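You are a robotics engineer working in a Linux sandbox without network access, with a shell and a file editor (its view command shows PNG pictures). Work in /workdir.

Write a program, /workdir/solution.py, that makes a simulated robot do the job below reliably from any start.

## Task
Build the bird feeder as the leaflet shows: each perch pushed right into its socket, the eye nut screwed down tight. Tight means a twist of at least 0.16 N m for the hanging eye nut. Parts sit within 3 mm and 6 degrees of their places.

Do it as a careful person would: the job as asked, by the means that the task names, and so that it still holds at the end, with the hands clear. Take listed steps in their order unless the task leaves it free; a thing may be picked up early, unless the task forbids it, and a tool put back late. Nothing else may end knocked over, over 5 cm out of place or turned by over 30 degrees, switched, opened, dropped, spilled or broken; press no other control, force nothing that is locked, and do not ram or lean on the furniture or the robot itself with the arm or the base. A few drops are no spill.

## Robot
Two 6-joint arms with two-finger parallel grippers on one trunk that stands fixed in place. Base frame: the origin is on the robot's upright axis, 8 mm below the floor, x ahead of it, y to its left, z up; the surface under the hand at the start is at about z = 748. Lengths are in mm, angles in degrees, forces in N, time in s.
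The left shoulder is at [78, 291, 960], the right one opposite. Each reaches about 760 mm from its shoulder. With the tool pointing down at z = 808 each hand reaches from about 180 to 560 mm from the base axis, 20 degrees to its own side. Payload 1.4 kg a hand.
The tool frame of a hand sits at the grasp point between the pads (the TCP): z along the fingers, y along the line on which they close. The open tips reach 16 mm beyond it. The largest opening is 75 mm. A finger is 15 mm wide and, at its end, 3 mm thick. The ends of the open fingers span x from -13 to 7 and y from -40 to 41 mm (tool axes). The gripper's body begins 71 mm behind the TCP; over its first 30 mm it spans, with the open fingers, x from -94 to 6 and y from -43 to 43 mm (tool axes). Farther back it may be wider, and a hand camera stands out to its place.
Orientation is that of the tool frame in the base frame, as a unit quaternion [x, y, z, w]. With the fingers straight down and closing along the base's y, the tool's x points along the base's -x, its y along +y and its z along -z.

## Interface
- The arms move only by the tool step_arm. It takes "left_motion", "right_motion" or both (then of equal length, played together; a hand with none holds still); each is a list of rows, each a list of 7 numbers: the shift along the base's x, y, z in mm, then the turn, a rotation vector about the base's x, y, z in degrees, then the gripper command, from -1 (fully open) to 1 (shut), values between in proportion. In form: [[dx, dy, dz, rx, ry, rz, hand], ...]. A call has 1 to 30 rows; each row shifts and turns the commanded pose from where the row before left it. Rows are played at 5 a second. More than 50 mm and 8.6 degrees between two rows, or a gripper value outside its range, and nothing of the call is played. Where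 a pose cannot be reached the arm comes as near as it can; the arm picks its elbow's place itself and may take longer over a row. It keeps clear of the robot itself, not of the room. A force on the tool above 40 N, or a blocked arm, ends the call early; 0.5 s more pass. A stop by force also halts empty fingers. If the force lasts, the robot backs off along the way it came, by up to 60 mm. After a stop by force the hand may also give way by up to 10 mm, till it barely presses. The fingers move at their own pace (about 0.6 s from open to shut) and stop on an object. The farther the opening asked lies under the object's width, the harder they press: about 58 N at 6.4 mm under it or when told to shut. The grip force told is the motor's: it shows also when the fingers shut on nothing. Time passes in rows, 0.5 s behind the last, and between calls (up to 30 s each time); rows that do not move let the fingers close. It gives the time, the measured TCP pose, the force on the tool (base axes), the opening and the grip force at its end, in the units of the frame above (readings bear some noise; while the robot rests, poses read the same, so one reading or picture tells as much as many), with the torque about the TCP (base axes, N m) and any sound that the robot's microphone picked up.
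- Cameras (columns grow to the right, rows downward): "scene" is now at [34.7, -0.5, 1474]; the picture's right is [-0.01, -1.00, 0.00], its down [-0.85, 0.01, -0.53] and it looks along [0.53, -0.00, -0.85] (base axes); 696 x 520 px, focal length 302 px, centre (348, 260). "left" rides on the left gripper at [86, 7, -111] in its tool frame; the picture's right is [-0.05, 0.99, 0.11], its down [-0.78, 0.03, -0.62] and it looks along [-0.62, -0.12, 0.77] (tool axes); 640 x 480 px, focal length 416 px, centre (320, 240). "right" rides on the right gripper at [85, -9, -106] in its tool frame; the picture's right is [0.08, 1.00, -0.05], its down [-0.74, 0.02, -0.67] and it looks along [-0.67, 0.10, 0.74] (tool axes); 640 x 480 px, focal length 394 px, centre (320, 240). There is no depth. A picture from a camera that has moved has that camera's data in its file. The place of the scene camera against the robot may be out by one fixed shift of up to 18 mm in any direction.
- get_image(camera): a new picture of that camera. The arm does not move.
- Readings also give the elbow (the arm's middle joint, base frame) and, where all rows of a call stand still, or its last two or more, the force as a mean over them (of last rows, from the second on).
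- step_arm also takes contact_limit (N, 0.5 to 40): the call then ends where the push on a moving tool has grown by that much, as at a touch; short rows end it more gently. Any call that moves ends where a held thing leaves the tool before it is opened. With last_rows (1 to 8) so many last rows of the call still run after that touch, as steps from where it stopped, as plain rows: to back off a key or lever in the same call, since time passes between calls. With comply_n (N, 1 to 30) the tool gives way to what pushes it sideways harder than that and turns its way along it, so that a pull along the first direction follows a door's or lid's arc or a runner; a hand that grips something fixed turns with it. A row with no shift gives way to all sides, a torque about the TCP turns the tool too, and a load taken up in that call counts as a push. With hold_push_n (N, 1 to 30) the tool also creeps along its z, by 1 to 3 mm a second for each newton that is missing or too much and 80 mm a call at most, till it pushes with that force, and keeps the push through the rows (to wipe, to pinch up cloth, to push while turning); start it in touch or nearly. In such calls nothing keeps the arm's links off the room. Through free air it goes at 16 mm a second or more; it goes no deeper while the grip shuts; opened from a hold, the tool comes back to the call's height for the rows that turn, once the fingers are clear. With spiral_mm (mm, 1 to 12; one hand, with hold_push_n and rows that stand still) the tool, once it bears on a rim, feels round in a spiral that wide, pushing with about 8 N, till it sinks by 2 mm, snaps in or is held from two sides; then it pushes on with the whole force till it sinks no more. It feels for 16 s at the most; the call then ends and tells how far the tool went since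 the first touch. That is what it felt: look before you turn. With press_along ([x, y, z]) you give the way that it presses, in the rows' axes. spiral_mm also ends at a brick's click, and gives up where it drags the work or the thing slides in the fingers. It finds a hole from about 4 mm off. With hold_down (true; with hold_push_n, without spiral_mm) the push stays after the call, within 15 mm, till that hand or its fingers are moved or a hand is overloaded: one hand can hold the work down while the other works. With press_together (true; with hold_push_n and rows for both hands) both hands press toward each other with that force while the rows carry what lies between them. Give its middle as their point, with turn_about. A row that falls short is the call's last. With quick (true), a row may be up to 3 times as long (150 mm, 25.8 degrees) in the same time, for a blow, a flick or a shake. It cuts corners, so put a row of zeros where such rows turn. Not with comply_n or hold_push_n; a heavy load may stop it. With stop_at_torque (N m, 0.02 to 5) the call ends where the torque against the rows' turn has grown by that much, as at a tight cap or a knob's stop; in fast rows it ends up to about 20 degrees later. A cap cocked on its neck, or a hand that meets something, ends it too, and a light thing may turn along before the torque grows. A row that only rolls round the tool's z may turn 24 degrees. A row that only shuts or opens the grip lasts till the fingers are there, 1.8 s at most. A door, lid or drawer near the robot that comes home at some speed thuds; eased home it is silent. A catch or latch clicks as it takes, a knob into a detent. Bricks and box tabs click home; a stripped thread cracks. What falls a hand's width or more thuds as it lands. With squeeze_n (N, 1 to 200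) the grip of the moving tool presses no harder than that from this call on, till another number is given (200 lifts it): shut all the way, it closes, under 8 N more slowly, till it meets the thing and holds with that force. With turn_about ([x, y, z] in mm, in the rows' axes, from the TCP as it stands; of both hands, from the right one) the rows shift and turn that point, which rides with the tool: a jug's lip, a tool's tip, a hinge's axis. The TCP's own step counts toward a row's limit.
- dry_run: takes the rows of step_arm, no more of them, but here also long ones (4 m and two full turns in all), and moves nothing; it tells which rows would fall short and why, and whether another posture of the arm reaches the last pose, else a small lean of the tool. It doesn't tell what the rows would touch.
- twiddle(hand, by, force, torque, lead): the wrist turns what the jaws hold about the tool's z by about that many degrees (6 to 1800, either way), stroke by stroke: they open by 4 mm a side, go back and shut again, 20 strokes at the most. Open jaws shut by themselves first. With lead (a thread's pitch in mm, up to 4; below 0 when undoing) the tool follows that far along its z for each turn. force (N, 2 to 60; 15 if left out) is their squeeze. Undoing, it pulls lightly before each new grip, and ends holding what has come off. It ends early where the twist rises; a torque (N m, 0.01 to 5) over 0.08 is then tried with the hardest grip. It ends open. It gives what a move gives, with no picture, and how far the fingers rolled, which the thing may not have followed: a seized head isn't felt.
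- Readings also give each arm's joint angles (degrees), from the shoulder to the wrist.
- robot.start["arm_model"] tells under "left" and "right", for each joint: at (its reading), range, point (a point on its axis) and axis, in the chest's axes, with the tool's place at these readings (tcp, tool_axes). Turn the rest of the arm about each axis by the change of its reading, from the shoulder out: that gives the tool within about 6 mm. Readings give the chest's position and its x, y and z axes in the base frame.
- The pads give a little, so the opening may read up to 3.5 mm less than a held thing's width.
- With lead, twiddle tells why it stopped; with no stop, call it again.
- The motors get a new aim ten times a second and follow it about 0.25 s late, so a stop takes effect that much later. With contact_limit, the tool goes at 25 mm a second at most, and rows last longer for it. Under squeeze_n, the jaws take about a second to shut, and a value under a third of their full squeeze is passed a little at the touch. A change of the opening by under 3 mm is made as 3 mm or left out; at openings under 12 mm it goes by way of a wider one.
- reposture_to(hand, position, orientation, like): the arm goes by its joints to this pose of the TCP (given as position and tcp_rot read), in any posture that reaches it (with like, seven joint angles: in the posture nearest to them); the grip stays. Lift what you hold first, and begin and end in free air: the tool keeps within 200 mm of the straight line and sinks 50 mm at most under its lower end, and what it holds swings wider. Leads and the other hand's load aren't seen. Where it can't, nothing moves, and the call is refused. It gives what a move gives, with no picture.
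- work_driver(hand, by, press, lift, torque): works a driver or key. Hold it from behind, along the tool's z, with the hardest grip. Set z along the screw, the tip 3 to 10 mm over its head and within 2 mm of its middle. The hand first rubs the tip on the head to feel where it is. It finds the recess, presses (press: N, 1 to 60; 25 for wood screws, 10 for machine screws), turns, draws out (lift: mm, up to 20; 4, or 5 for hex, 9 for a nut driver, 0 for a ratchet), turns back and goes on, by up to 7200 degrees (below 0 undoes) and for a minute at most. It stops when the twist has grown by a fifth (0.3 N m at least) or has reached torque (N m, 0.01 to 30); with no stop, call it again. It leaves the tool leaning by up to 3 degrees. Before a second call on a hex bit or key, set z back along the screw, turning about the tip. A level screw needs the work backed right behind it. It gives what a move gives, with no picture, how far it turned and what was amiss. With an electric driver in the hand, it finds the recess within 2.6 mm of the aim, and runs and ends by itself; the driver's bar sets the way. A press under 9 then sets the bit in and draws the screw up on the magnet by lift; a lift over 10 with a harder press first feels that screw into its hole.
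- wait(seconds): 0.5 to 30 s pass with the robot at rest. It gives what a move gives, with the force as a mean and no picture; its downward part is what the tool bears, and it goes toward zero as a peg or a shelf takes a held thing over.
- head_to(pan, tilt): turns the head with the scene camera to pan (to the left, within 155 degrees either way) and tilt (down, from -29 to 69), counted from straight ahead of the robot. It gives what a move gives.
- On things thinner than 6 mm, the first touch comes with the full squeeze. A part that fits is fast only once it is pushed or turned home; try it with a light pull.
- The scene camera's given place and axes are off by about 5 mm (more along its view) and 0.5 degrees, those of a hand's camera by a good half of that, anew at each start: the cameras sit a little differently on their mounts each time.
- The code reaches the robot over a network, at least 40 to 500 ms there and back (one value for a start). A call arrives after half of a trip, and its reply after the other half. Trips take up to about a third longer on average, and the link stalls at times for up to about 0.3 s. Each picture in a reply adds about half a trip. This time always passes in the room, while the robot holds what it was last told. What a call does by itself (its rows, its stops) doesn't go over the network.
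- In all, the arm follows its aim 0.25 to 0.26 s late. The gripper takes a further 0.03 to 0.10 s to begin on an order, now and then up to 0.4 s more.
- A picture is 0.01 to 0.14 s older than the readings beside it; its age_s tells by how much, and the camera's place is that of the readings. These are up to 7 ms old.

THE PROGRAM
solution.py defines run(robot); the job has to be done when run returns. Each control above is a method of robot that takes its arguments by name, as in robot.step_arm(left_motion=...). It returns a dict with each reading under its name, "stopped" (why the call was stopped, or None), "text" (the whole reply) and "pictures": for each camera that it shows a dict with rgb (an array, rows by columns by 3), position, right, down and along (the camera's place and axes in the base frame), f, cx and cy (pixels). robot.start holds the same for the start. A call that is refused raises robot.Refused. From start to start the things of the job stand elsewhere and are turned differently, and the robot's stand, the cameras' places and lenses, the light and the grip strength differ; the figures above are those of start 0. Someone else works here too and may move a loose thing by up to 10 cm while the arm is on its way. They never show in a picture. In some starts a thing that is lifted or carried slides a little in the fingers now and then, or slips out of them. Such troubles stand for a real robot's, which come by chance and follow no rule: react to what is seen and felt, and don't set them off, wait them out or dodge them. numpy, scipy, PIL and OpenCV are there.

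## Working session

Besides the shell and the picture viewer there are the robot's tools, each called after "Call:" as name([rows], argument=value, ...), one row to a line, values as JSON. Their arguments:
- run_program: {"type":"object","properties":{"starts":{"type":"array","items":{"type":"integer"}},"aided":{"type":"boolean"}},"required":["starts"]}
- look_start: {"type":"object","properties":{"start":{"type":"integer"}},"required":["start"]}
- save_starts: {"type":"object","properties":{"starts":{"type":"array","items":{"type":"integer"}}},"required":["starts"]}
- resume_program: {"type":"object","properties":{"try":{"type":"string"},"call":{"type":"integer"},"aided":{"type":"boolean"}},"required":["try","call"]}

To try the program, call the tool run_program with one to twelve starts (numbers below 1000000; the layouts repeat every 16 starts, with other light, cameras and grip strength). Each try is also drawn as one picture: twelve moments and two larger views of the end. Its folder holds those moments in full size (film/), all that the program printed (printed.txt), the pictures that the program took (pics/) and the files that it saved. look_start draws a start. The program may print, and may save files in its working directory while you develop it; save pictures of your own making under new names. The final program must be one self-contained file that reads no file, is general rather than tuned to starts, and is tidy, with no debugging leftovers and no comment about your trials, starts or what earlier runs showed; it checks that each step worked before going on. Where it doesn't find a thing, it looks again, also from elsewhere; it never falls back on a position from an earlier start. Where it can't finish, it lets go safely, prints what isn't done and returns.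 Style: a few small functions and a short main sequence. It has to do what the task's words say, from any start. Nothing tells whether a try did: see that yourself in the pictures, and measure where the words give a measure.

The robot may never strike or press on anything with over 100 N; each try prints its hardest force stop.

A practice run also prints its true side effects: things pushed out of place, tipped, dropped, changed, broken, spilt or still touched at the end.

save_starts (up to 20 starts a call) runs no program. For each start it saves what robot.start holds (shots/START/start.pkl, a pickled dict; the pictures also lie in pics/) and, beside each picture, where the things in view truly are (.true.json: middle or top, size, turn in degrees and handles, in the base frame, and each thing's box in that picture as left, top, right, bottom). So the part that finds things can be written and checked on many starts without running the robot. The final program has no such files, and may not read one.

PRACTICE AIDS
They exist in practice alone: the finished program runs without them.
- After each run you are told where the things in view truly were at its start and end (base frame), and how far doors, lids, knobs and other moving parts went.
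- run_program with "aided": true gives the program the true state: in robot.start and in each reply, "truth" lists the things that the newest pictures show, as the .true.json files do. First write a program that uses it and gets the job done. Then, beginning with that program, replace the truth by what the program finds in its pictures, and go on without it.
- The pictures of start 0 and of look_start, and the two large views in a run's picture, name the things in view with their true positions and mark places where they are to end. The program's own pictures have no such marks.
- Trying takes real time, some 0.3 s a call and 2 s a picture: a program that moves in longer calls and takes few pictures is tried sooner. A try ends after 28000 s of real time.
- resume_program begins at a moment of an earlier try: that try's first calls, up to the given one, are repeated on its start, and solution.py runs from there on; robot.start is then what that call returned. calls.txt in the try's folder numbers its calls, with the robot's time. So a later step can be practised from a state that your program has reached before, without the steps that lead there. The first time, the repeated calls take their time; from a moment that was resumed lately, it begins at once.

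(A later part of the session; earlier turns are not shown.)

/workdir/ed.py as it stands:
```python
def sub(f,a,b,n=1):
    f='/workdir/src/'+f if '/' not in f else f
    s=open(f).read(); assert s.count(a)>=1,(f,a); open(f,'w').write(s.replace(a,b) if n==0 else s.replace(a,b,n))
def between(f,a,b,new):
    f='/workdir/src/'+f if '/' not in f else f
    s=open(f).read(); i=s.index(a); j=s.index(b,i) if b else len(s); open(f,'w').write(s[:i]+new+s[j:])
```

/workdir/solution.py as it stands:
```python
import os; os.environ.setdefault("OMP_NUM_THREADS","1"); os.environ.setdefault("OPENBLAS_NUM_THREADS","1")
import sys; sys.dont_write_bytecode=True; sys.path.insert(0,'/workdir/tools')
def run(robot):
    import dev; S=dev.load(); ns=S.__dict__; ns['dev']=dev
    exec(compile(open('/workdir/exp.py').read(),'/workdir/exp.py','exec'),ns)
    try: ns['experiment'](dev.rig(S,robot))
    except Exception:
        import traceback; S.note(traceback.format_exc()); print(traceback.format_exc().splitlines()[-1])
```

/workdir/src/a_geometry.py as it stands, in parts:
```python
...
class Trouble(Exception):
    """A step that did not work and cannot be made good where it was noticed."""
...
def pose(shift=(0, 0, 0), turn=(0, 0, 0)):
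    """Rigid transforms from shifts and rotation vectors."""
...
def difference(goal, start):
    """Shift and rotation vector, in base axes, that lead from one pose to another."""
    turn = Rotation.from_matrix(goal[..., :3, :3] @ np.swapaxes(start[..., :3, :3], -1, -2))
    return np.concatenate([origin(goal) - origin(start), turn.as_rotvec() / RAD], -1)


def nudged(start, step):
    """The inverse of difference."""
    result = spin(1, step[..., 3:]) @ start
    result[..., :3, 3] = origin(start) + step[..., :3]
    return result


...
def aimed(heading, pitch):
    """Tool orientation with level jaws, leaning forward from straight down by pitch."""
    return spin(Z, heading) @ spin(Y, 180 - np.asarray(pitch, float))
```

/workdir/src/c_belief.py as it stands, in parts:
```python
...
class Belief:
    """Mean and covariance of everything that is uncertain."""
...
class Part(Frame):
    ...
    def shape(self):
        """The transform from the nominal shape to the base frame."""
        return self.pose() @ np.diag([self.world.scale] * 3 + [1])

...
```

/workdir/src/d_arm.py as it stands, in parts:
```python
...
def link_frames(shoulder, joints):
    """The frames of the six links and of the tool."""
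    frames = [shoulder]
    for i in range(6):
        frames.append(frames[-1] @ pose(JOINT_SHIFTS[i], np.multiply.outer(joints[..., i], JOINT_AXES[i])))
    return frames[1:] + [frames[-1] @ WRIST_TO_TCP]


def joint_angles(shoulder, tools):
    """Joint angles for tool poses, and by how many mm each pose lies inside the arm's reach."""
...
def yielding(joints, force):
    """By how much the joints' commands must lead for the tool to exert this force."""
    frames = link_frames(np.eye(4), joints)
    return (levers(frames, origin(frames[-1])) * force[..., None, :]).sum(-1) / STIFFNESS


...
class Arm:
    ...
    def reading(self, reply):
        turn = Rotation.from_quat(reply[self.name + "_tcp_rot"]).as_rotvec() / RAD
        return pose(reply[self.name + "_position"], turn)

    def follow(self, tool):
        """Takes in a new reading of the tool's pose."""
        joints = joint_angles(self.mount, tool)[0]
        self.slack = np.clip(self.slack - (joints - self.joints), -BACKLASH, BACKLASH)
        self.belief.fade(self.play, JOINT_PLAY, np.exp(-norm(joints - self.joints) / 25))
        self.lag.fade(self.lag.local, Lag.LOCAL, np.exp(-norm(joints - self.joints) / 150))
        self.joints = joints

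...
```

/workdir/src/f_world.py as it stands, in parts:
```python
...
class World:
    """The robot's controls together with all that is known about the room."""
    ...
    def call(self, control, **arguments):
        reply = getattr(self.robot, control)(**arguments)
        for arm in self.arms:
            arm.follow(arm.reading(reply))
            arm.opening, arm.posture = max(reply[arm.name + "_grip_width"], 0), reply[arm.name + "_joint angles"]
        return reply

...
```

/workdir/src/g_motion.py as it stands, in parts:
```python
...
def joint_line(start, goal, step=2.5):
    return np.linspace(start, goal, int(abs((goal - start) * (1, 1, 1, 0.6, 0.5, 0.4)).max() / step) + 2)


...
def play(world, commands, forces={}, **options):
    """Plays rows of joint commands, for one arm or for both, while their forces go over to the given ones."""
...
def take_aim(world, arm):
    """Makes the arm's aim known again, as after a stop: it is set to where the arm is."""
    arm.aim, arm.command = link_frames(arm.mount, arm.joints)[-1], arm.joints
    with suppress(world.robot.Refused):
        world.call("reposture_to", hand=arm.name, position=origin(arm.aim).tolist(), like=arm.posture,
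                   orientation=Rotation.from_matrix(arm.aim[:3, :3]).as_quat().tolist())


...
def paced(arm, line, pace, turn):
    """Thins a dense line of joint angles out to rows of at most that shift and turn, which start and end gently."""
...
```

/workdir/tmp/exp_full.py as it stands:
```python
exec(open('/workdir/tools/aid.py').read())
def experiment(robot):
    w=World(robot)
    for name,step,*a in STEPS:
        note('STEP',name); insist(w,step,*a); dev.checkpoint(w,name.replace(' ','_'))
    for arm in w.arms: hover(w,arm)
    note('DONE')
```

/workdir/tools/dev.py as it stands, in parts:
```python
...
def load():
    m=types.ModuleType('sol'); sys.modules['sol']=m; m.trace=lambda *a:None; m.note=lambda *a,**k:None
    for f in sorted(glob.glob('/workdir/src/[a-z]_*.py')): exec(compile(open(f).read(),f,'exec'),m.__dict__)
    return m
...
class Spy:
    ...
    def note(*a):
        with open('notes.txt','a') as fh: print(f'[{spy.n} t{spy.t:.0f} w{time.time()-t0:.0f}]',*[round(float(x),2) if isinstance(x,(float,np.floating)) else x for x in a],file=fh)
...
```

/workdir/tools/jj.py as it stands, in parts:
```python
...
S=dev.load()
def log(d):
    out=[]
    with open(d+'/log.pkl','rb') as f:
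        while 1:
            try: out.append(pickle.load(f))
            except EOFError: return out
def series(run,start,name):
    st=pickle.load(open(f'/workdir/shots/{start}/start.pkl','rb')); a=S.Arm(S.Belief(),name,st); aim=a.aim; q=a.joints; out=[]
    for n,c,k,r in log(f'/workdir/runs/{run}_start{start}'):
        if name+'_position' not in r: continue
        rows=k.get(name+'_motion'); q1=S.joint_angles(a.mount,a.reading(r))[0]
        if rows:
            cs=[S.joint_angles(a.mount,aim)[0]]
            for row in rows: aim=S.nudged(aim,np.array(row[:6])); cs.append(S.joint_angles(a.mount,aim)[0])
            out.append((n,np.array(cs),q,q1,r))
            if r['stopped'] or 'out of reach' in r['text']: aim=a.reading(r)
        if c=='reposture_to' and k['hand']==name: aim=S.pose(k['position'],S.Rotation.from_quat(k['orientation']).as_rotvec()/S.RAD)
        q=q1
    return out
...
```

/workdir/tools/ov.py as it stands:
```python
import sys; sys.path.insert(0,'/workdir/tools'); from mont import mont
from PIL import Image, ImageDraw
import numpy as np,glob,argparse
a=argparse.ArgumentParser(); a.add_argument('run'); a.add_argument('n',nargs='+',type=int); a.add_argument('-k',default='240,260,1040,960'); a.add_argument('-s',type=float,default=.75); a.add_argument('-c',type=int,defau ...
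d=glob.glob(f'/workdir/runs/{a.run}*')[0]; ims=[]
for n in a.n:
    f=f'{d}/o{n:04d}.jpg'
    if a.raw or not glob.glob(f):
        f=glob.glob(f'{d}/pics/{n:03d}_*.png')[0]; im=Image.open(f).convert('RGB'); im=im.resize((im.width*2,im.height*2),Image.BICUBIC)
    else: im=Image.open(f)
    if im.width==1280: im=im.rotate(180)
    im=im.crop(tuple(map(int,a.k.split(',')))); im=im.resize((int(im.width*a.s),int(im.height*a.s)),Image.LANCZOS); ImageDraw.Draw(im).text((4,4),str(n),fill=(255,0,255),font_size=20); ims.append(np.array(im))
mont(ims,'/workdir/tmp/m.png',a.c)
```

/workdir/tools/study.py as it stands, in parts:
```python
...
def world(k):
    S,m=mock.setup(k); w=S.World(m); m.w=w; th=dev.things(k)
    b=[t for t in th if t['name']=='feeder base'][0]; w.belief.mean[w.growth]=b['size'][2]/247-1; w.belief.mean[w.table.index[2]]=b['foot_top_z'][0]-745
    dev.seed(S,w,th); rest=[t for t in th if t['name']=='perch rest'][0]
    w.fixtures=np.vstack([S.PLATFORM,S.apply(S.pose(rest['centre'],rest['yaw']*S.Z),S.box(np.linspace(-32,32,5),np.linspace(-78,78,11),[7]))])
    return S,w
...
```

```bash
cd /workdir; python tools/ov.py 029_start15 195 197 203 210 214 232 -k 140,100,1140,900 -s 0.6
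```

```text
(no output)
```

View /workdir/tmp/m.png

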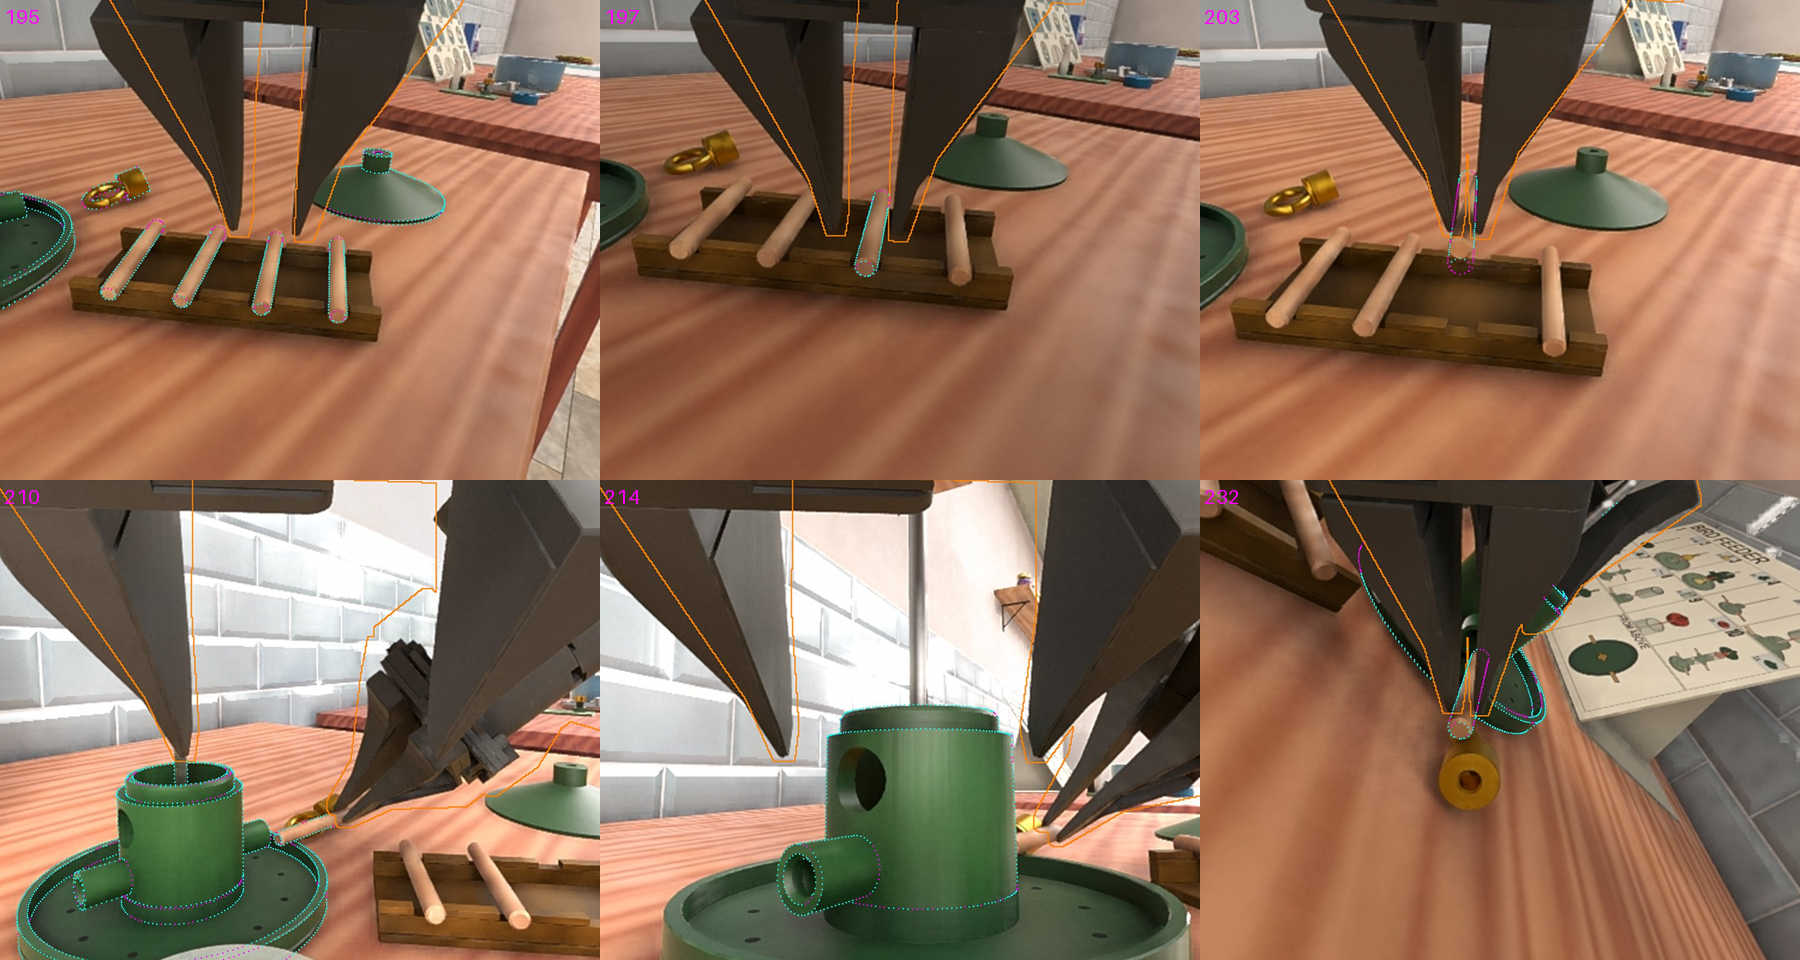

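```bash
cd /workdir; grep -il "dither\|wiggle\|shiver" tmp/*.py tools/*.py runs/*/solution.py 2>/dev/null; ls tmp/*.py; cp exp.py tmp/exp_full.py; cat > exp.py <<'E'
import pickle
def experiment(robot):
    w=World(robot); rng=np.random.default_rng(1); out=[]
    band=np.array([.25,.6,.5,.45,.4,.3]); signs=np.array([1,1,-1,1,1,1])
    home={a:joint_angles(a.mount,a.mount@pose((470,0,20))@aimed(0,55))[0] for a in w.arms}
    for a in w.arms: follow(w,a,[paced(a,joint_line(a.joints,home[a]),40,8)],0)
    for k,n,per in [(0,2,2),(1.5,10,2),(2.5,10,2),(4,10,2),(6,10,2),(2.5,20,2),(4,20,2),(1.5,20,4),(2.5,20,4)]:
        for rep in range(12):
            cmds={}
            for a in w.arms:
                c=home[a]+rng.normal(size=6)*.4
                i=np.arange(n); wave=np.where((i//(per//2))%2,-1,1)*(1-i/n)*k
                cmds[a]=np.vstack([c+np.outer(wave,band*signs),c])
            play(w,cmds)
            out.append((k,n,per,[(a.command,a.joints) for a in w.arms],w.robot.t))
    pickle.dump(out,open('dither.pkl','wb'))
E
```

```text
runs/010_start3/solution.py
tmp/exp_full.py
```

Call:
run_program(starts=[3,0])

```text
start 3: the program ran to its end; ended at 382 s after 110 calls; force stops 0; side effects: none; picture: runs/030_start3/film.png
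truly, at the start (base frame, mm): feeder base middle [528.0, 56.0, 877.0], turned 102.0 degrees; seed cone middle [348.0, 401.0, 766.0], turned 148.0 degrees; port ring middle [538.0, 329.0, 778.0], turned 7.0 degrees; wooden perch middle [415.0, -125.0, 763.0], turned -93.0 degrees; wooden perch middle [452.0, -127.0, 763.0], turned 87.0 degrees; seed tube middle [483.0, 235.0, 774.0], turned 26.0 degrees; port ring middle [490.0, 419.0, 778.0], turned 49.0 degrees; wooden perch middle [489.0, -129.0, 763.0], turned -93.0 degrees; wooden perch middle [527.0, -131.0, 763.0], turned -91.0 degrees; seed tube middle [445.0, 526.0, 774.0], turned -17.0 degrees; tube lid middle [607.0, -241.0, 760.0], turned -165.0 degrees; rain roof middle [435.0, -279.0, 767.0], turned 172.0 degrees; hanging eye nut middle [601.0, -124.0, 756.0], turned -21.0 degrees; perch rest middle [471.0, -128.0, 755.0], turned -93.0 degrees
truly, at the end (base frame, mm): feeder base middle [528.0, 56.0, 877.0], turned 102.0 degrees; seed cone middle [348.0, 401.0, 766.0], turned 148.0 degrees; port ring middle [538.0, 329.0, 778.0], turned 7.0 degrees; wooden perch middle [415.0, -125.0, 763.0], turned -93.0 degrees; wooden perch middle [452.0, -127.0, 763.0], turned 87.0 degrees; seed tube middle [483.0, 235.0, 774.0], turned 26.0 degrees; port ring middle [490.0, 419.0, 778.0], turned 49.0 degrees; wooden perch middle [489.0, -129.0, 763.0], turned -93.0 degrees; wooden perch middle [527.0, -131.0, 763.0], turned -91.0 degrees; seed tube middle [445.0, 526.0, 774.0], turned -17.0 degrees; tube lid middle [607.0, -241.0, 760.0], turned -165.0 degrees; rain roof middle [435.0, -279.0, 767.0], turned 172.0 degrees; hanging eye nut middle [601.0, -124.0, 756.0], turned -21.0 degrees; perch rest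 middle [471.0, -128.0, 755.0], turned -93.0 degrees; leaflet middle [832.0, 17.0, 880.0], turned -78.0 degrees

start 0: the program ran to its end; ended at 386 s after 110 calls; force stops 0; side effects: none; picture: runs/030_start0/film.png
truly, at the start (base frame, mm): feeder base middle [489.0, 36.0, 872.0], turned -95.0 degrees; seed cone middle [506.0, 286.0, 766.0], turned -88.0 degrees; port ring middle [655.0, 134.0, 777.0], turned 169.0 degrees; wooden perch middle [252.0, -49.0, 765.0], turned 51.0 degrees; wooden perch middle [282.0, -73.0, 765.0], turned 56.0 degrees; seed tube middle [401.0, 169.0, 773.0], turned -105.0 degrees; port ring middle [740.0, 235.0, 777.0], turned 173.0 degrees; wooden perch middle [311.0, -97.0, 765.0], turned 56.0 degrees; wooden perch middle [341.0, -120.0, 765.0], turned -129.0 degrees; seed tube middle [605.0, 255.0, 773.0], turned -61.0 degrees; tube lid middle [260.0, -266.0, 760.0], turned -158.0 degrees; rain roof middle [444.0, -171.0, 766.0], turned -118.0 degrees; hanging eye nut middle [365.0, -301.0, 756.0], turned 71.0 degrees; perch rest middle [297.0, -85.0, 756.0], turned -129.0 degrees
truly, at the end (base frame, mm): feeder base middle [489.0, 36.0, 872.0], turned -95.0 degrees; seed cone middle [506.0, 286.0, 766.0], turned -88.0 degrees; port ring middle [655.0, 134.0, 777.0], turned 169.0 degrees; wooden perch middle [252.0, -49.0, 765.0], turned 51.0 degrees; wooden perch middle [282.0, -73.0, 765.0], turned 56.0 degrees; seed tube middle [401.0, 169.0, 773.0], turned -105.0 degrees; port ring middle [740.0, 235.0, 777.0], turned 173.0 degrees; wooden perch middle [311.0, -97.0, 765.0], turned 56.0 degrees; wooden perch middle [341.0, -120.0, 765.0], turned -129.0 degrees; seed tube middle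 [605.0, 255.0, 773.0], turned -61.0 degrees; tube lid middle [260.0, -266.0, 760.0], turned -158.0 degrees; rain roof middle [444.0, -171.0, 766.0], turned -118.0 degrees; hanging eye nut middle [365.0, -301.0, 756.0], turned 71.0 degrees; perch rest middle [297.0, -85.0, 756.0], turned -129.0 degrees; leaflet middle [819.0, -55.0, 877.0], turned -129.0 degrees
```

```bash
cd /workdir; cat > tools/dz.py <<'E'
import pickle,sys,numpy as np,itertools
np.set_printoptions(precision=2,suppress=True,linewidth=200)
for d in sys.argv[1:]:
    out=pickle.load(open(f'/workdir/runs/{d}/dither.pkl','rb'))
    for key,g in itertools.groupby(out,key=lambda o:o[:3]):
        g=list(g); L=np.array([[c-q for c,q in o[3]] for o in g])
        print(key,'sd',L[:,0].std(0),L[:,1].std(0),'mean',L[:,0].mean(0),L[:,1].mean(0),round((g[-1][4]-g[0][4])/(len(g)-1),1))
E
python tools/dz.py 030_start3 030_start0
```

```text
(0, 2, 2) sd [0.22 0.37 0.34 0.15 0.26 0.2 ] [0.18 0.27 0.28 0.27 0.26 0.12] mean [ 0.01  0.04 -0.17 -0.07 -0.    0.04] [-0.1  -0.17  0.17 -0.17  0.09  0.11] 1.2
(1.5, 10, 2) sd [0.07 0.15 0.2  0.14 0.19 0.07] [0.07 0.14 0.19 0.13 0.16 0.07] mean [-0.06  0.04 -0.21  0.08 -0.16  0.01] [ 0.01 -0.04 -0.3   0.15 -0.12 -0.02] 2.8
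(2.5, 10, 2) sd [0.05 0.1  0.22 0.17 0.19 0.12] [0.06 0.13 0.16 0.12 0.25 0.08] mean [-0.14  0.12 -0.42  0.17 -0.26 -0.02] [-0.09  0.06 -0.39  0.32 -0.23  0.02] 2.8
(4, 10, 2) sd [0.09 0.14 0.21 0.14 0.17 0.1 ] [0.08 0.12 0.18 0.24 0.19 0.15] mean [-0.05  0.15 -0.51  0.16 -0.02 -0.01] [-0.07  0.04 -0.56  0.52  0.02  0.06] 2.8
(6, 10, 2) sd [0.09 0.14 0.17 0.15 0.17 0.13] [0.06 0.15 0.15 0.22 0.12 0.08] mean [ 0.01  0.06 -0.46  0.19  0.11  0.14] [-0.16 -0.02 -0.63  0.6  -0.03 -0.05] 2.8
(2.5, 20, 2) sd [0.07 0.13 0.11 0.12 0.16 0.08] [0.06 0.11 0.1  0.13 0.19 0.11] mean [-0.01 -0.03 -0.42  0.32 -0.1   0.04] [-0.15 -0.11 -0.62  0.7  -0.15 -0.17] 4.8
(4, 20, 2) sd [0.07 0.08 0.15 0.14 0.16 0.13] [0.1  0.13 0.12 0.13 0.22 0.11] mean [ 0.   -0.03 -0.45  0.44 -0.33  0.1 ] [-0.02 -0.   -0.66  0.56 -0.04 -0.1 ] 4.8
(1.5, 20, 4) sd [0.09 0.07 0.14 0.23 0.17 0.13] [0.07 0.09 0.11 0.12 0.12 0.09] mean [-0.02  0.01 -0.54  0.45 -0.41  0.01] [ 0.05 -0.   -0.71  0.75 -0.23 -0.06] 4.8
(2.5, 20, 4) sd [0.07 0.09 0.12 0.12 0.12 0.1 ] [0.06 0.1  0.17 0.19 0.13 0.13] mean [-0.17  0.27 -0.88  0.6  -0.63  0.  ] [ 0.03 -0.   -0.8   0.93 -0.33 -0.13] 4.8
(0, 2, 2) sd [0.14 0.37 0.18 0.22 0.21 0.13] [0.16 0.25 0.29 0.23 0.2  0.19] mean [ 0.01  0.04 -0.1  -0.1  -0.02 -0.14] [-0.1   0.12 -0.09  0.02  0.05  0.  ] 1.2
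(1.5, 10, 2) sd [0.07 0.1  0.19 0.13 0.13 0.13] [0.08 0.16 0.15 0.21 0.19 0.12] mean [-0.07 -0.05 -0.11 -0.01 -0.19 -0.09] [-0.04 -0.02 -0.33  0.26 -0.11 -0.11] 2.8
(2.5, 10, 2) sd [0.07 0.13 0.13 0.11 0.12 0.07] [0.06 0.09 0.07 0.13 0.16 0.11] mean [-0.2   0.07 -0.36  0.1  -0.33 -0.05] [-0.08  0.11 -0.58  0.45 -0.16 -0.04] 2.8
(4, 10, 2) sd [0.08 0.11 0.15 0.1  0.22 0.09] [0.07 0.1  0.13 0.11 0.14 0.12] mean [-0.11  0.05 -0.41  0.15 -0.11  0.01] [-0.12  0.05 -0.67  0.59 -0.09 -0.03] 2.8
(6, 10, 2) sd [0.07 0.1  0.14 0.17 0.17 0.14] [0.08 0.11 0.16 0.17 0.16 0.14] mean [-0.02 -0.   -0.33  0.16  0.06  0.08] [-0.15 -0.08 -0.76  0.8   0.02 -0.19] 2.8
(2.5, 20, 2) sd [0.1  0.1  0.13 0.13 0.28 0.09] [0.09 0.08 0.08 0.12 0.2  0.09] mean [-0.08 -0.07 -0.36  0.24 -0.19  0.08] [-0.14 -0.13 -0.73  0.8  -0.01 -0.19] 4.8
(4, 20, 2) sd [0.09 0.08 0.09 0.07 0.24 0.09] [0.13 0.13 0.14 0.13 0.12 0.14] mean [-0.06  0.01 -0.46  0.37 -0.4   0.11] [ 0.    0.07 -0.85  0.84  0.03 -0.2 ] 4.8
(1.5, 20, 4) sd [0.09 0.06 0.15 0.16 0.23 0.14] [0.07 0.11 0.12 0.08 0.2  0.11] mean [-0.1  -0.01 -0.44  0.49 -0.53 -0.02] [ 0.15 -0.03 -0.76  0.76 -0.   -0.15] 4.8
(2.5, 20, 4) sd [0.06 0.1  0.14 0.17 0.15 0.09] [0.06 0.09 0.11 0.11 0.12 0.14] mean [-0.25  0.14 -0.64  0.49 -0.76 -0.05] [ 0.04  0.03 -1.02  1.13 -0.28 -0.24] 4.8
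```

```bash
cd /workdir; cat > tmp/dr.py <<'E'
import sys,pickle; sys.path.insert(0,'/workdir/tools'); from jj import *
np.set_printoptions(precision=2,suppress=True,linewidth=200)
res={}
for start in (3,0):
  L=log(f'/workdir/runs/030_start{start}')
  for name in ('left','right'):
    st=pickle.load(open(f'/workdir/shots/{start}/start.pkl','rb')); a=S.Arm(S.Belief(),name,st)
    for lab,f in dict(exact=lambda r:r,r1=lambda r:r.round(1),r0=lambda r:np.r_[r[:3].round(0),r[3:].round(1)],r2=lambda r:r.round(2)).items():
        aim=a.aim; D=[]
        for n,c,k,r in L:
            for row in k.get(name+'_motion',[]): aim=S.nudged(aim,f(np.array(row[:6])))
            D.append(S.difference(a.reading(r),aim))
        D=np.array(D)[14:]; print(start,name,lab,D.std(0),np.diff(D,axis=0).std(0)/1.414,D[-12:].mean(0)); res[start,name,lab]=D
for name in('left','right'):
    A,B=res[3,name,'exact'],res[0,name,'exact']; print('between starts',(A-B).std(0)/1.414,[np.corrcoef(np.diff(A[:,i]),np.diff(B[:,i]))[0,1].round(2) for i in range(6)])
    print(np.c_[A,B][::6])
E
python tmp/dr.py
```

```text
3 left exact [0.83 0.69 1.06 0.17 0.17 0.2 ] [0.61 0.44 1.07 0.13 0.16 0.12] [-1.98 -0.41 -2.45 -0.36  0.01 -0.34]
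3 left r1 [0.66 0.43 0.96 0.53 0.64 0.52] [0.61 0.43 1.08 0.13 0.17 0.14] [-0.71  0.13 -1.74 -1.82  0.77 -1.  ]
3 left r0 [16.42  3.35  2.94  0.53  0.64  0.52] [1.01 0.63 1.14 0.13 0.17 0.14] [53.21 -3.72 -7.09 -1.82  0.77 -1.  ]
3 left r2 [0.82 0.65 1.04 0.13 0.15 0.12] [0.61 0.44 1.07 0.13 0.16 0.11] [-1.79 -0.23 -2.32  0.06  0.25  0.02]
3 right exact [0.64 0.94 1.06 0.14 0.17 0.21] [0.64 0.47 0.98 0.12 0.16 0.15] [-0.58 -1.09 -3.01 -0.08 -0.13 -0.37]
3 right r1 [0.63 0.46 0.91 0.23 0.78 0.59] [0.64 0.47 0.98 0.13 0.18 0.17] [-0.   -0.03 -1.17 -0.97  1.4  -0.7 ]
3 right r0 [10.82  4.21  5.48  0.23  0.78  0.59] [0.96 0.69 1.1  0.13 0.18 0.17] [ 38.12  -8.93 -18.62  -0.97   1.4   -0.7 ]
3 right r2 [0.65 0.89 1.05 0.12 0.16 0.14] [0.64 0.47 0.99 0.12 0.16 0.15] [-0.6  -0.86 -2.95 -0.04  0.2   0.05]
0 left exact [0.6  0.65 0.91 0.18 0.16 0.22] [0.46 0.45 0.86 0.13 0.13 0.15] [-1.27 -0.14 -2.   -0.4   0.   -0.4 ]
0 left r1 [0.52 0.41 0.86 0.55 0.61 0.53] [0.46 0.44 0.85 0.14 0.15 0.18] [ 0.    0.21 -1.39 -1.99  0.71 -1.23]
0 left r0 [16.55  3.29  2.92  0.55  0.61  0.53] [0.9  0.64 0.96 0.14 0.15 0.18] [54.92 -6.45 -7.74 -1.99  0.71 -1.23]
0 left r2 [0.59 0.62 0.89 0.13 0.13 0.14] [0.46 0.45 0.86 0.14 0.13 0.15] [-1.07  0.04 -1.88  0.02  0.24 -0.03]
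0 right exact [0.57 1.03 1.2  0.15 0.16 0.2 ] [0.56 0.5  0.86 0.12 0.16 0.13] [-0.91 -0.95 -3.71  0.04 -0.15 -0.4 ]
0 right r1 [0.54 0.48 0.92 0.22 0.78 0.58] [0.55 0.52 0.86 0.13 0.17 0.16] [-0.33  0.11 -1.57 -0.74  1.1  -0.71]
0 right r0 [10.71  4.38  5.57  0.22  0.78  0.58] [0.92 0.73 0.98 0.13 0.17 0.16] [ 35.38  -9.68 -20.22  -0.74   1.1   -0.71]
0 right r2 [0.58 0.97 1.18 0.13 0.15 0.13] [0.56 0.5  0.86 0.12 0.16 0.14] [-0.97 -0.72 -3.67  0.08  0.18  0.02]
between starts [0.62 0.37 0.83 0.09 0.14 0.13] [np.float64(-0.16), np.float64(0.26), np.float64(0.25), np.float64(0.49), np.float64(0.13), np.float64(0.09)]
[[-0.51  1.11 -1.38  0.03  0.06  0.18  0.19 -0.39 -0.98  0.18  0.06 -0.13]
 [-0.06 -0.23  0.15 -0.16 -0.09 -0.05 -0.76  0.27 -0.65 -0.15  0.07 -0.05]
 [-1.1   0.3  -1.74 -0.25  0.12 -0.4  -1.3   0.4  -2.04 -0.16  0.27 -0.09]
 [-2.04 -0.04 -3.23 -0.27  0.4  -0.19 -0.34  0.46 -1.93 -0.27  0.14 -0.19]
 [-3.74  0.03 -2.52  0.11  0.35  0.02 -1.44  0.13 -3.32 -0.15  0.35 -0.24]
 [-2.01  0.85 -3.28  0.06  0.39  0.22 -0.81  1.15 -2.08 -0.25  0.23  0.06]
 [-2.3   0.34 -2.41 -0.13  0.24  0.15 -0.7   0.14 -0.61 -0.18 -0.11 -0.01]
 [-0.76 -0.17 -1.58 -0.24  0.09  0.31 -0.66  0.53 -2.88  0.07  0.24  0.21]
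 [-1.18 -0.46 -2.74 -0.06  0.15 -0.03 -0.88  0.44 -1.14 -0.16  0.15  0.18]
 [-0.05 -0.34 -2.42 -0.06  0.02 -0.1  -0.75 -0.54 -2.92 -0.02  0.18  0.05]
 [-1.75 -0.82 -3.42 -0.28  0.39 -0.34 -0.85 -0.52 -2.32 -0.28  0.08 -0.34]
 [ 0.27 -0.87 -0.62 -0.16 -0.25 -0.36 -1.03 -0.97 -3.22 -0.26  0.27 -0.15]
 [-0.05 -1.42 -1.87 -0.02  0.03 -0.19 -0.15 -1.02 -0.87 -0.07  0.03 -0.09]
 [-1.04 -0.57 -1.78 -0.4   0.01 -0.31 -0.04 -0.97 -2.18 -0.29 -0.15 -0.51]
 [-1.91 -0.33 -2.48 -0.44  0.04 -0.41 -1.51 -0.63 -2.38 -0.44  0.04 -0.41]
 [-2.13 -0.58 -3.19 -0.37  0.09 -0.4  -1.13  0.02 -2.09 -0.43 -0.16 -0.3 ]]
between starts [0.55 0.43 0.78 0.11 0.14 0.12] [np.float64(0.11), np.float64(0.22), np.float64(0.25), np.float64(0.14), np.float64(0.24), np.float64(0.24)]
[[ 0.16 -0.6  -1.92 -0.06  0.22 -0.19 -0.94 -0.2  -2.62 -0.12  0.48 -0.08]
 [-1.73 -0.06 -1.8   0.05  0.25  0.1  -1.63  0.64 -2.6   0.05  0.25  0.1 ]
 [-0.23 -0.27 -1.85 -0.15  0.02 -0.01 -0.93  0.03 -1.85 -0.09  0.02 -0.11]
 [-1.44  0.36 -1.62  0.06 -0.02  0.16 -1.64  0.06 -2.02 -0.04  0.08  0.11]
 [-1.94  0.08 -3.08  0.02  0.35  0.19 -0.84  0.98 -1.58 -0.14 -0.1   0.24]
 [-0.94  0.16 -2.73 -0.24 -0.09  0.16 -1.34  1.86 -2.53  0.12  0.07  0.22]
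 [-1.    1.04 -4.1   0.04  0.29  0.17 -0.9   1.04 -3.1   0.3  -0.12  0.17]
 [-1.35  1.58 -2.83 -0.03  0.19  0.14 -1.55  1.58 -3.33  0.33  0.04  0.2 ]
 [ 0.03  1.5  -3.24  0.21 -0.04  0.09 -1.07  1.7  -5.04  0.    0.22  0.24]
 [-1.02  0.28 -4.59 -0.04  0.35 -0.24 -0.52  0.08 -4.19  0.01  0.1  -0.09]
 [-1.66  0.64 -3.16  0.03  0.13 -0.21 -0.76  0.54 -1.66  0.24 -0.28 -0.1 ]
 [-1.72  0.37 -3.18  0.34  0.3   0.11 -1.82 -0.03 -3.28  0.24  0.04 -0.2 ]
 [-0.46 -0.6  -2.24 -0.13 -0.14 -0.27 -0.96 -1.2  -1.54  0.02 -0.14 -0.06]
 [-0.9  -1.7  -2.64 -0.25 -0.11 -0.33 -1.3  -1.4  -4.24  0.26  0.15 -0.32]
 [-0.41 -1.19 -3.01  0.02 -0.11 -0.52 -0.51 -0.49 -4.61  0.17 -0.11 -0.57]
 [ 0.83 -0.36 -2.59  0.03 -0.35 -0.32 -1.47 -1.06 -3.59  0.09 -0.09 -0.42]]
```

```bash
cd /workdir; python - <<'E'
from ed import *
sub('../tools/jj.py',"aim=S.nudged(aim,np.array(row[:6]))","aim=S.nudged(aim,np.r_[np.round(row[:3],1),np.round(row[3:6],2)])")
E
cat ed.py; cat > tmp/dr.py <<'E'
import sys,pickle,itertools; sys.path.insert(0,'/workdir/tools'); from jj import *
np.set_printoptions(precision=2,suppress=True,linewidth=200)
keys=[o[:3] for o in pickle.load(open('/workdir/runs/030_start3/dither.pkl','rb'))]
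A=[];B=[];C=[]
for start in (3,0):
  for name in ('left','right'):
    s=series('030',start,name)[1:]; m=S.pose((60,300 if name=='left' else -300,960))
    sg=np.array([-1,1,1,1,-1,-1]) if name=='left' else np.ones(6)
    J=np.array([(np.array(r[name+'_joint angles'])[[0,1,3,4,5,6]]-[0,0,0,0,90,0])*sg for *_,r in s]); Q=np.array([x[3] for x in s]); Cm=np.array([x[1][-1] for x in s])
    print('joint reading - ik',(J-Q).mean(0),(J-Q).std(0))
    A.append(Cm-Q); C.append(Cm-J); B.append(S.difference(S.link_frames(m,Q)[-1],S.link_frames(m,Cm)[-1])[:,:3])
A=np.array(A).reshape(4,-1,12,6);B=np.array(B).reshape(4,-1,12,3);C=np.array(C).reshape(4,-1,12,6)
for i in range(A.shape[1]): print(keys[12*i],'sd',np.sqrt(A[:,i].var(1,ddof=1).mean(0)),np.sqrt(C[:,i].var(1,ddof=1).mean(0)),'mm',np.sqrt(B[:,i].var(1,ddof=1).mean(0)),'mean',A[:,i].mean((0,1)),B[:,i].mean((0,1)))
E
python tmp/dr.py
```

```text
def sub(f,a,b,n=1):
    f='/workdir/src/'+f if '/' not in f else f
    s=open(f).read(); assert s.count(a)>=1,(f,a); open(f,'w').write(s.replace(a,b) if n==0 else s.replace(a,b,n))
def between(f,a,b,new):
    f='/workdir/src/'+f if '/' not in f else f
    s=open(f).read(); i=s.index(a); j=s.index(b,i) if b else len(s); open(f,'w').write(s[:i]+new+s[j:])
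joint reading - ik [-0.    0.02 -0.01 -0.02 -0.01  0.  ] [0.04 0.05 0.07 0.09 0.08 0.05]
joint reading - ik [ 0.01  0.02 -0.   -0.02  0.01 -0.  ] [0.04 0.04 0.07 0.08 0.07 0.04]
joint reading - ik [-0.    0.02 -0.01 -0.01 -0.01  0.  ] [0.04 0.05 0.07 0.08 0.08 0.05]
joint reading - ik [ 0.    0.02 -0.02 -0.01  0.01  0.01] [0.04 0.04 0.06 0.08 0.08 0.05]
(0, 2, 2) sd [0.19 0.33 0.29 0.23 0.25 0.17] [0.18 0.33 0.31 0.23 0.23 0.18] mm [1.33 1.28 3.39] mean [-0.05  0.01 -0.05 -0.08  0.03  0.  ] [-0.43  0.46 -0.55]
(1.5, 10, 2) sd [0.08 0.15 0.19 0.16 0.18 0.11] [0.07 0.14 0.18 0.14 0.17 0.11] mm [0.69 0.63 1.44] mean [-0.04 -0.02 -0.24  0.12 -0.15 -0.05] [-0.63 -0.07 -1.51]
(2.5, 10, 2) sd [0.07 0.12 0.16 0.14 0.19 0.1 ] [0.07 0.12 0.16 0.12 0.16 0.1 ] mm [0.67 0.45 0.79] mean [-0.13  0.09 -0.44  0.26 -0.25 -0.02] [-1.08  0.35 -1.67]
(4, 10, 2) sd [0.08 0.12 0.18 0.17 0.19 0.12] [0.08 0.13 0.18 0.16 0.19 0.12] mm [0.7  0.49 0.88] mean [-0.09  0.07 -0.54  0.36 -0.05  0.01] [-1.23  0.56 -2.27]
(6, 10, 2) sd [0.08 0.13 0.16 0.18 0.17 0.13] [0.08 0.13 0.16 0.16 0.17 0.13] mm [0.72 0.39 0.89] mean [-0.08 -0.01 -0.55  0.44  0.04 -0.  ] [-0.98  0.79 -2.72]
(2.5, 20, 2) sd [0.09 0.11 0.11 0.13 0.23 0.1 ] [0.08 0.11 0.1  0.11 0.19 0.1 ] mm [0.52 0.48 0.73] mean [-0.1  -0.08 -0.53  0.52 -0.12 -0.06] [-0.66  0.5  -2.96]
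(4, 20, 2) sd [0.1  0.11 0.13 0.13 0.2  0.12] [0.1  0.11 0.12 0.12 0.16 0.11] mm [0.62 0.64 0.99] mean [-0.02  0.01 -0.6   0.55 -0.19 -0.02] [-0.89 -0.38 -2.62]
(1.5, 20, 4) sd [0.08 0.09 0.14 0.17 0.19 0.12] [0.08 0.08 0.12 0.14 0.19 0.12] mm [0.43 0.42 0.78] mean [ 0.02 -0.01 -0.61  0.62 -0.29 -0.05] [-0.73 -0.96 -2.63]
(2.5, 20, 4) sd [0.06 0.1  0.14 0.16 0.14 0.12] [0.07 0.1  0.13 0.13 0.13 0.12] mm [0.5  0.41 0.82] mean [-0.09  0.11 -0.83  0.79 -0.5  -0.1 ] [-1.18 -0.65 -2.79]Traceback (most recent call last):
  File "<stdin>", line 2, in <module>
  File "/workdir/ed.py", line 3, in sub
    s=open(f).read(); assert s.count(a)>=1,(f,a); open(f,'w').write(s.replace(a,b) if n==0 else s.replace(a,b,n))
      ~~~~^^^
FileNotFoundError: [Errno 2] No such file or directory: '../tools/jj.py'
```

```bash
cd /workdir; python - <<'E'
from ed import *
sub('/workdir/tools/jj.py',"aim=S.nudged(aim,np.array(row[:6]))","aim=S.nudged(aim,np.r_[np.round(row[:3],1),np.round(row[3:6],2)])")
E
python tmp/dr.py | tail -9; python - <<'E'
import sys; sys.path.insert(0,'/workdir/tools'); from jj import *
L=log('/workdir/runs/029_start15')
for n,c,k,r in L[208:211]:
    print(n,c,{a:b for a,b in r.items() if a in('left_position','left_tcp_rot','left_joint angles','pictures','chest position','left_elbow')})
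E
```

```text
(0, 2, 2) sd [0.18 0.33 0.29 0.23 0.25 0.17] [0.18 0.33 0.31 0.23 0.23 0.18] mm [1.34 1.28 3.39] mean [-0.05 -0.   -0.02 -0.11  0.02 -0.  ] [-0.39  0.45 -0.47]
(1.5, 10, 2) sd [0.08 0.14 0.18 0.15 0.17 0.11] [0.08 0.13 0.17 0.13 0.14 0.1 ] mm [0.64 0.64 1.43] mean [ 0.01 -0.13 -0.03 -0.07  0.02  0.04] [-0.27 -0.05 -1.42]
(2.5, 10, 2) sd [0.07 0.11 0.14 0.13 0.17 0.11] [0.07 0.11 0.14 0.11 0.13 0.1 ] mm [0.62 0.4  0.79] mean [-0.03 -0.1  -0.09  0.02 -0.04  0.05] [-0.26  0.06 -1.35]
(4, 10, 2) sd [0.08 0.11 0.17 0.15 0.18 0.11] [0.08 0.11 0.17 0.14 0.18 0.12] mm [0.65 0.47 0.81] mean [-0.   -0.08 -0.11 -0.   -0.    0.04] [-0.45 -0.02 -1.4 ]
(6, 10, 2) sd [0.08 0.12 0.15 0.18 0.17 0.12] [0.08 0.12 0.15 0.15 0.17 0.13] mm [0.68 0.36 0.87] mean [ 0.02 -0.09 -0.09 -0.03  0.08  0.08] [-0.44  0.   -1.43]
(2.5, 20, 2) sd [0.08 0.11 0.12 0.13 0.21 0.1 ] [0.08 0.11 0.1  0.11 0.17 0.1 ] mm [0.5  0.46 0.72] mean [ 0.   -0.11 -0.06 -0.06  0.05  0.04] [-0.42  0.1  -1.49]
(4, 20, 2) sd [0.08 0.11 0.14 0.13 0.2  0.11] [0.07 0.11 0.12 0.12 0.15 0.09] mm [0.62 0.42 1.01] mean [-0.02 -0.08 -0.09 -0.07 -0.01  0.02] [-0.56  0.13 -1.47]
(1.5, 20, 4) sd [0.06 0.08 0.12 0.14 0.14 0.1 ] [0.07 0.08 0.11 0.12 0.15 0.1 ] mm [0.43 0.39 0.76] mean [ 0.02 -0.13 -0.02 -0.09  0.06  0.03] [-0.31  0.01 -1.42]
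(2.5, 20, 4) sd [0.06 0.09 0.14 0.16 0.14 0.11] [0.07 0.09 0.13 0.13 0.13 0.1 ] mm [0.49 0.4  0.82] mean [-0.   -0.13 -0.04 -0.04  0.03 -0.02] [-0.26  0.1  -1.47]
209 get_image {'pictures': {'right': {'position': array([522.9, -83.6, 824.1]), 'right': array([-0.6401, -0.0684, -0.7653]), 'down': array([-0.735 ,  0.3447,  0.584 ]), 'along': array([ 0.2238,  0.9363, -0.271 ]), 'f': 354.7, 'cx': 320.0, 'cy': 240.0, 'age_s': 0.042}}}
210 get_image {'pictures': {'left': {'position': array([343.7, 277.5, 868.6]), 'right': array([ 0.669 ,  0.7417, -0.0483]), 'down': array([ 0.1099, -0.0344,  0.9934]), 'along': array([ 0.7352, -0.6698, -0.1045]), 'f': 389.3, 'cx': 320.0, 'cy': 240.0, 'age_s': 0.048}}}
211 step_arm {'left_position': [519.0, 214.2, 833.7], 'left_tcp_rot': [0.357, 0.781, -0.233, 0.458], 'left_joint angles': [-2.1, 31.2, 0.0, 119.9, -19.0, 44.8, -30.3], 'left_elbow': [217.1, 306.1, 1186.0], 'chest position': [-0.1, -0.2, 960.0], 'pictures': {}}
```

```bash
cd /workdir
python - <<'E'
from ed import *
between('g_motion.py','def play(','def take_aim(','''def rows_to(arm, commands):
    """step_arm rows through joint commands, and the aim they end at. They are rounded as the robot rounds them."""
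    rows, aim = [], arm.aim
    for goal in link_frames(arm.mount, np.clip(commands, *JOINT_LIMITS))[-1]:
        step = difference(goal, aim)
        rows.append(np.r_[step[:3].round(1), step[3:].round(2), 1 - 2 * arm.grip / WIDE_OPEN].tolist())
        aim = nudged(aim, np.array(rows[-1][:6]))
    return rows, aim


def play(world, commands, forces={}, **options):
    """Plays rows of joint commands, for one arm or for both, while their forces go over to the given ones."""
    motions = {}
    for arm, joints in commands.items():
        ramp = np.linspace(arm.force, forces.get(arm, arm.force), len(joints) + 1)[1:]
        motions[arm.name + "_motion"], arm.aim = rows_to(arm, joints + yielding(joints, ramp))
        arm.command, arm.force = joints[-1], ramp[-1]
    for first in range(0, len(joints), 30):
        reply = world.call("step_arm", **{key: rows[first:first + 30] for key, rows in motions.items()}, **options)
        if reply["stopped"] or "out of reach" in reply["text"]:
            note("STOPPED", reply["text"])
            raise Trouble(f"a move ended early ({reply['stopped'] or 'out of reach'})")
    return reply


''')
E
cat > exp.py <<'E'
import pickle
def experiment(robot):
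    w=World(robot); rng=np.random.default_rng(int(abs(robot.start['left_position'][0])*10)); out=[]
    band=np.array([.25,.6,.45,.4,.4,.3]); SG=[np.array([1,1,-1,1,1,1]),np.array([1,1,1,1,1,1]),np.array([1,1,-1,-1,-1,1]),np.array([1,1,1,-1,-1,-1])]
    home={a:joint_angles(a.mount,a.mount@pose((470,0,20))@aimed(0,55))[0] for a in w.arms}
    for a in w.arms: follow(w,a,[paced(a,joint_line(a.joints,home[a]),40,8)],0)
    for hi,lo,n,per,sg in [(2,.8,10,2,0),(2,.8,10,2,1),(2,.8,10,2,2),(2,.8,10,2,3),(2.5,1.2,10,2,0),(2.5,.8,6,2,0),(2,.8,20,2,0),(1.5,.6,12,4,0),(1.5,.6,12,4,1),(1.5,.6,12,4,2),(1.3,.6,28,4,0),(1.5,.7,8,4,0)]:
        for rep in range(12):
            cmds={}
            for a in w.arms:
                c=home[a]+rng.normal(size=6)*.4
                i=np.arange(n); wave=np.where((i//(per//2))%2,-1,1)*np.linspace(hi,lo,n)
                cmds[a]=np.vstack([c+np.outer(wave,band*SG[sg]),c])
            play(w,cmds)
            out.append(((hi,lo),n,(per,sg),[(a.command,a.joints) for a in w.arms],w.robot.t))
    pickle.dump(out,open('dither.pkl','wb'))
E
```

```text
(no output)
```

Call:
run_program(starts=[3,0])

```text
start 3: the program ran to its end; ended at 476 s after 146 calls; force stops 0; side effects: none; picture: runs/031_start3/film.png
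truly, at the start (base frame, mm): feeder base middle [528.0, 56.0, 877.0], turned 102.0 degrees; seed cone middle [348.0, 401.0, 766.0], turned 148.0 degrees; port ring middle [538.0, 329.0, 778.0], turned 7.0 degrees; wooden perch middle [415.0, -125.0, 763.0], turned -93.0 degrees; wooden perch middle [452.0, -127.0, 763.0], turned 87.0 degrees; seed tube middle [483.0, 235.0, 774.0], turned 26.0 degrees; port ring middle [490.0, 419.0, 778.0], turned 49.0 degrees; wooden perch middle [489.0, -129.0, 763.0], turned -93.0 degrees; wooden perch middle [527.0, -131.0, 763.0], turned -91.0 degrees; seed tube middle [445.0, 526.0, 774.0], turned -17.0 degrees; tube lid middle [607.0, -241.0, 760.0], turned -165.0 degrees; rain roof middle [435.0, -279.0, 767.0], turned 172.0 degrees; hanging eye nut middle [601.0, -124.0, 756.0], turned -21.0 degrees; perch rest middle [471.0, -128.0, 755.0], turned -93.0 degrees
truly, at the end (base frame, mm): feeder base middle [528.0, 56.0, 877.0], turned 102.0 degrees; seed cone middle [348.0, 401.0, 766.0], turned 148.0 degrees; port ring middle [538.0, 329.0, 778.0], turned 7.0 degrees; wooden perch middle [415.0, -125.0, 763.0], turned -93.0 degrees; wooden perch middle [452.0, -127.0, 763.0], turned 87.0 degrees; seed tube middle [483.0, 235.0, 774.0], turned 26.0 degrees; port ring middle [490.0, 419.0, 778.0], turned 49.0 degrees; wooden perch middle [489.0, -129.0, 763.0], turned -93.0 degrees; wooden perch middle [527.0, -131.0, 763.0], turned -91.0 degrees; seed tube middle [445.0, 526.0, 774.0], turned -17.0 degrees; tube lid middle [607.0, -241.0, 760.0], turned -165.0 degrees; rain roof middle [435.0, -279.0, 767.0], turned 172.0 degrees; hanging eye nut middle [601.0, -124.0, 756.0], turned -21.0 degrees; perch rest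 middle [471.0, -128.0, 755.0], turned -93.0 degrees; leaflet middle [832.0, 17.0, 880.0], turned -78.0 degrees

start 0: the program ran to its end; ended at 480 s after 146 calls; force stops 0; side effects: none; picture: runs/031_start0/film.png
truly, at the start (base frame, mm): feeder base middle [489.0, 36.0, 872.0], turned -95.0 degrees; seed cone middle [506.0, 286.0, 766.0], turned -88.0 degrees; port ring middle [655.0, 134.0, 777.0], turned 169.0 degrees; wooden perch middle [252.0, -49.0, 765.0], turned 51.0 degrees; wooden perch middle [282.0, -73.0, 765.0], turned 56.0 degrees; seed tube middle [401.0, 169.0, 773.0], turned -105.0 degrees; port ring middle [740.0, 235.0, 777.0], turned 173.0 degrees; wooden perch middle [311.0, -97.0, 765.0], turned 56.0 degrees; wooden perch middle [341.0, -120.0, 765.0], turned -129.0 degrees; seed tube middle [605.0, 255.0, 773.0], turned -61.0 degrees; tube lid middle [260.0, -266.0, 760.0], turned -158.0 degrees; rain roof middle [444.0, -171.0, 766.0], turned -118.0 degrees; hanging eye nut middle [365.0, -301.0, 756.0], turned 71.0 degrees; perch rest middle [297.0, -85.0, 756.0], turned -129.0 degrees
truly, at the end (base frame, mm): feeder base middle [489.0, 36.0, 872.0], turned -95.0 degrees; seed cone middle [506.0, 286.0, 766.0], turned -88.0 degrees; port ring middle [655.0, 134.0, 777.0], turned 169.0 degrees; wooden perch middle [252.0, -49.0, 765.0], turned 51.0 degrees; wooden perch middle [282.0, -73.0, 765.0], turned 56.0 degrees; seed tube middle [401.0, 169.0, 773.0], turned -105.0 degrees; port ring middle [740.0, 235.0, 777.0], turned 173.0 degrees; wooden perch middle [311.0, -97.0, 765.0], turned 56.0 degrees; wooden perch middle [341.0, -120.0, 765.0], turned -129.0 degrees; seed tube middle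 [605.0, 255.0, 773.0], turned -61.0 degrees; tube lid middle [260.0, -266.0, 760.0], turned -158.0 degrees; rain roof middle [444.0, -171.0, 766.0], turned -118.0 degrees; hanging eye nut middle [365.0, -301.0, 756.0], turned 71.0 degrees; perch rest middle [297.0, -85.0, 756.0], turned -129.0 degrees; leaflet middle [819.0, -55.0, 877.0], turned -129.0 degrees
```

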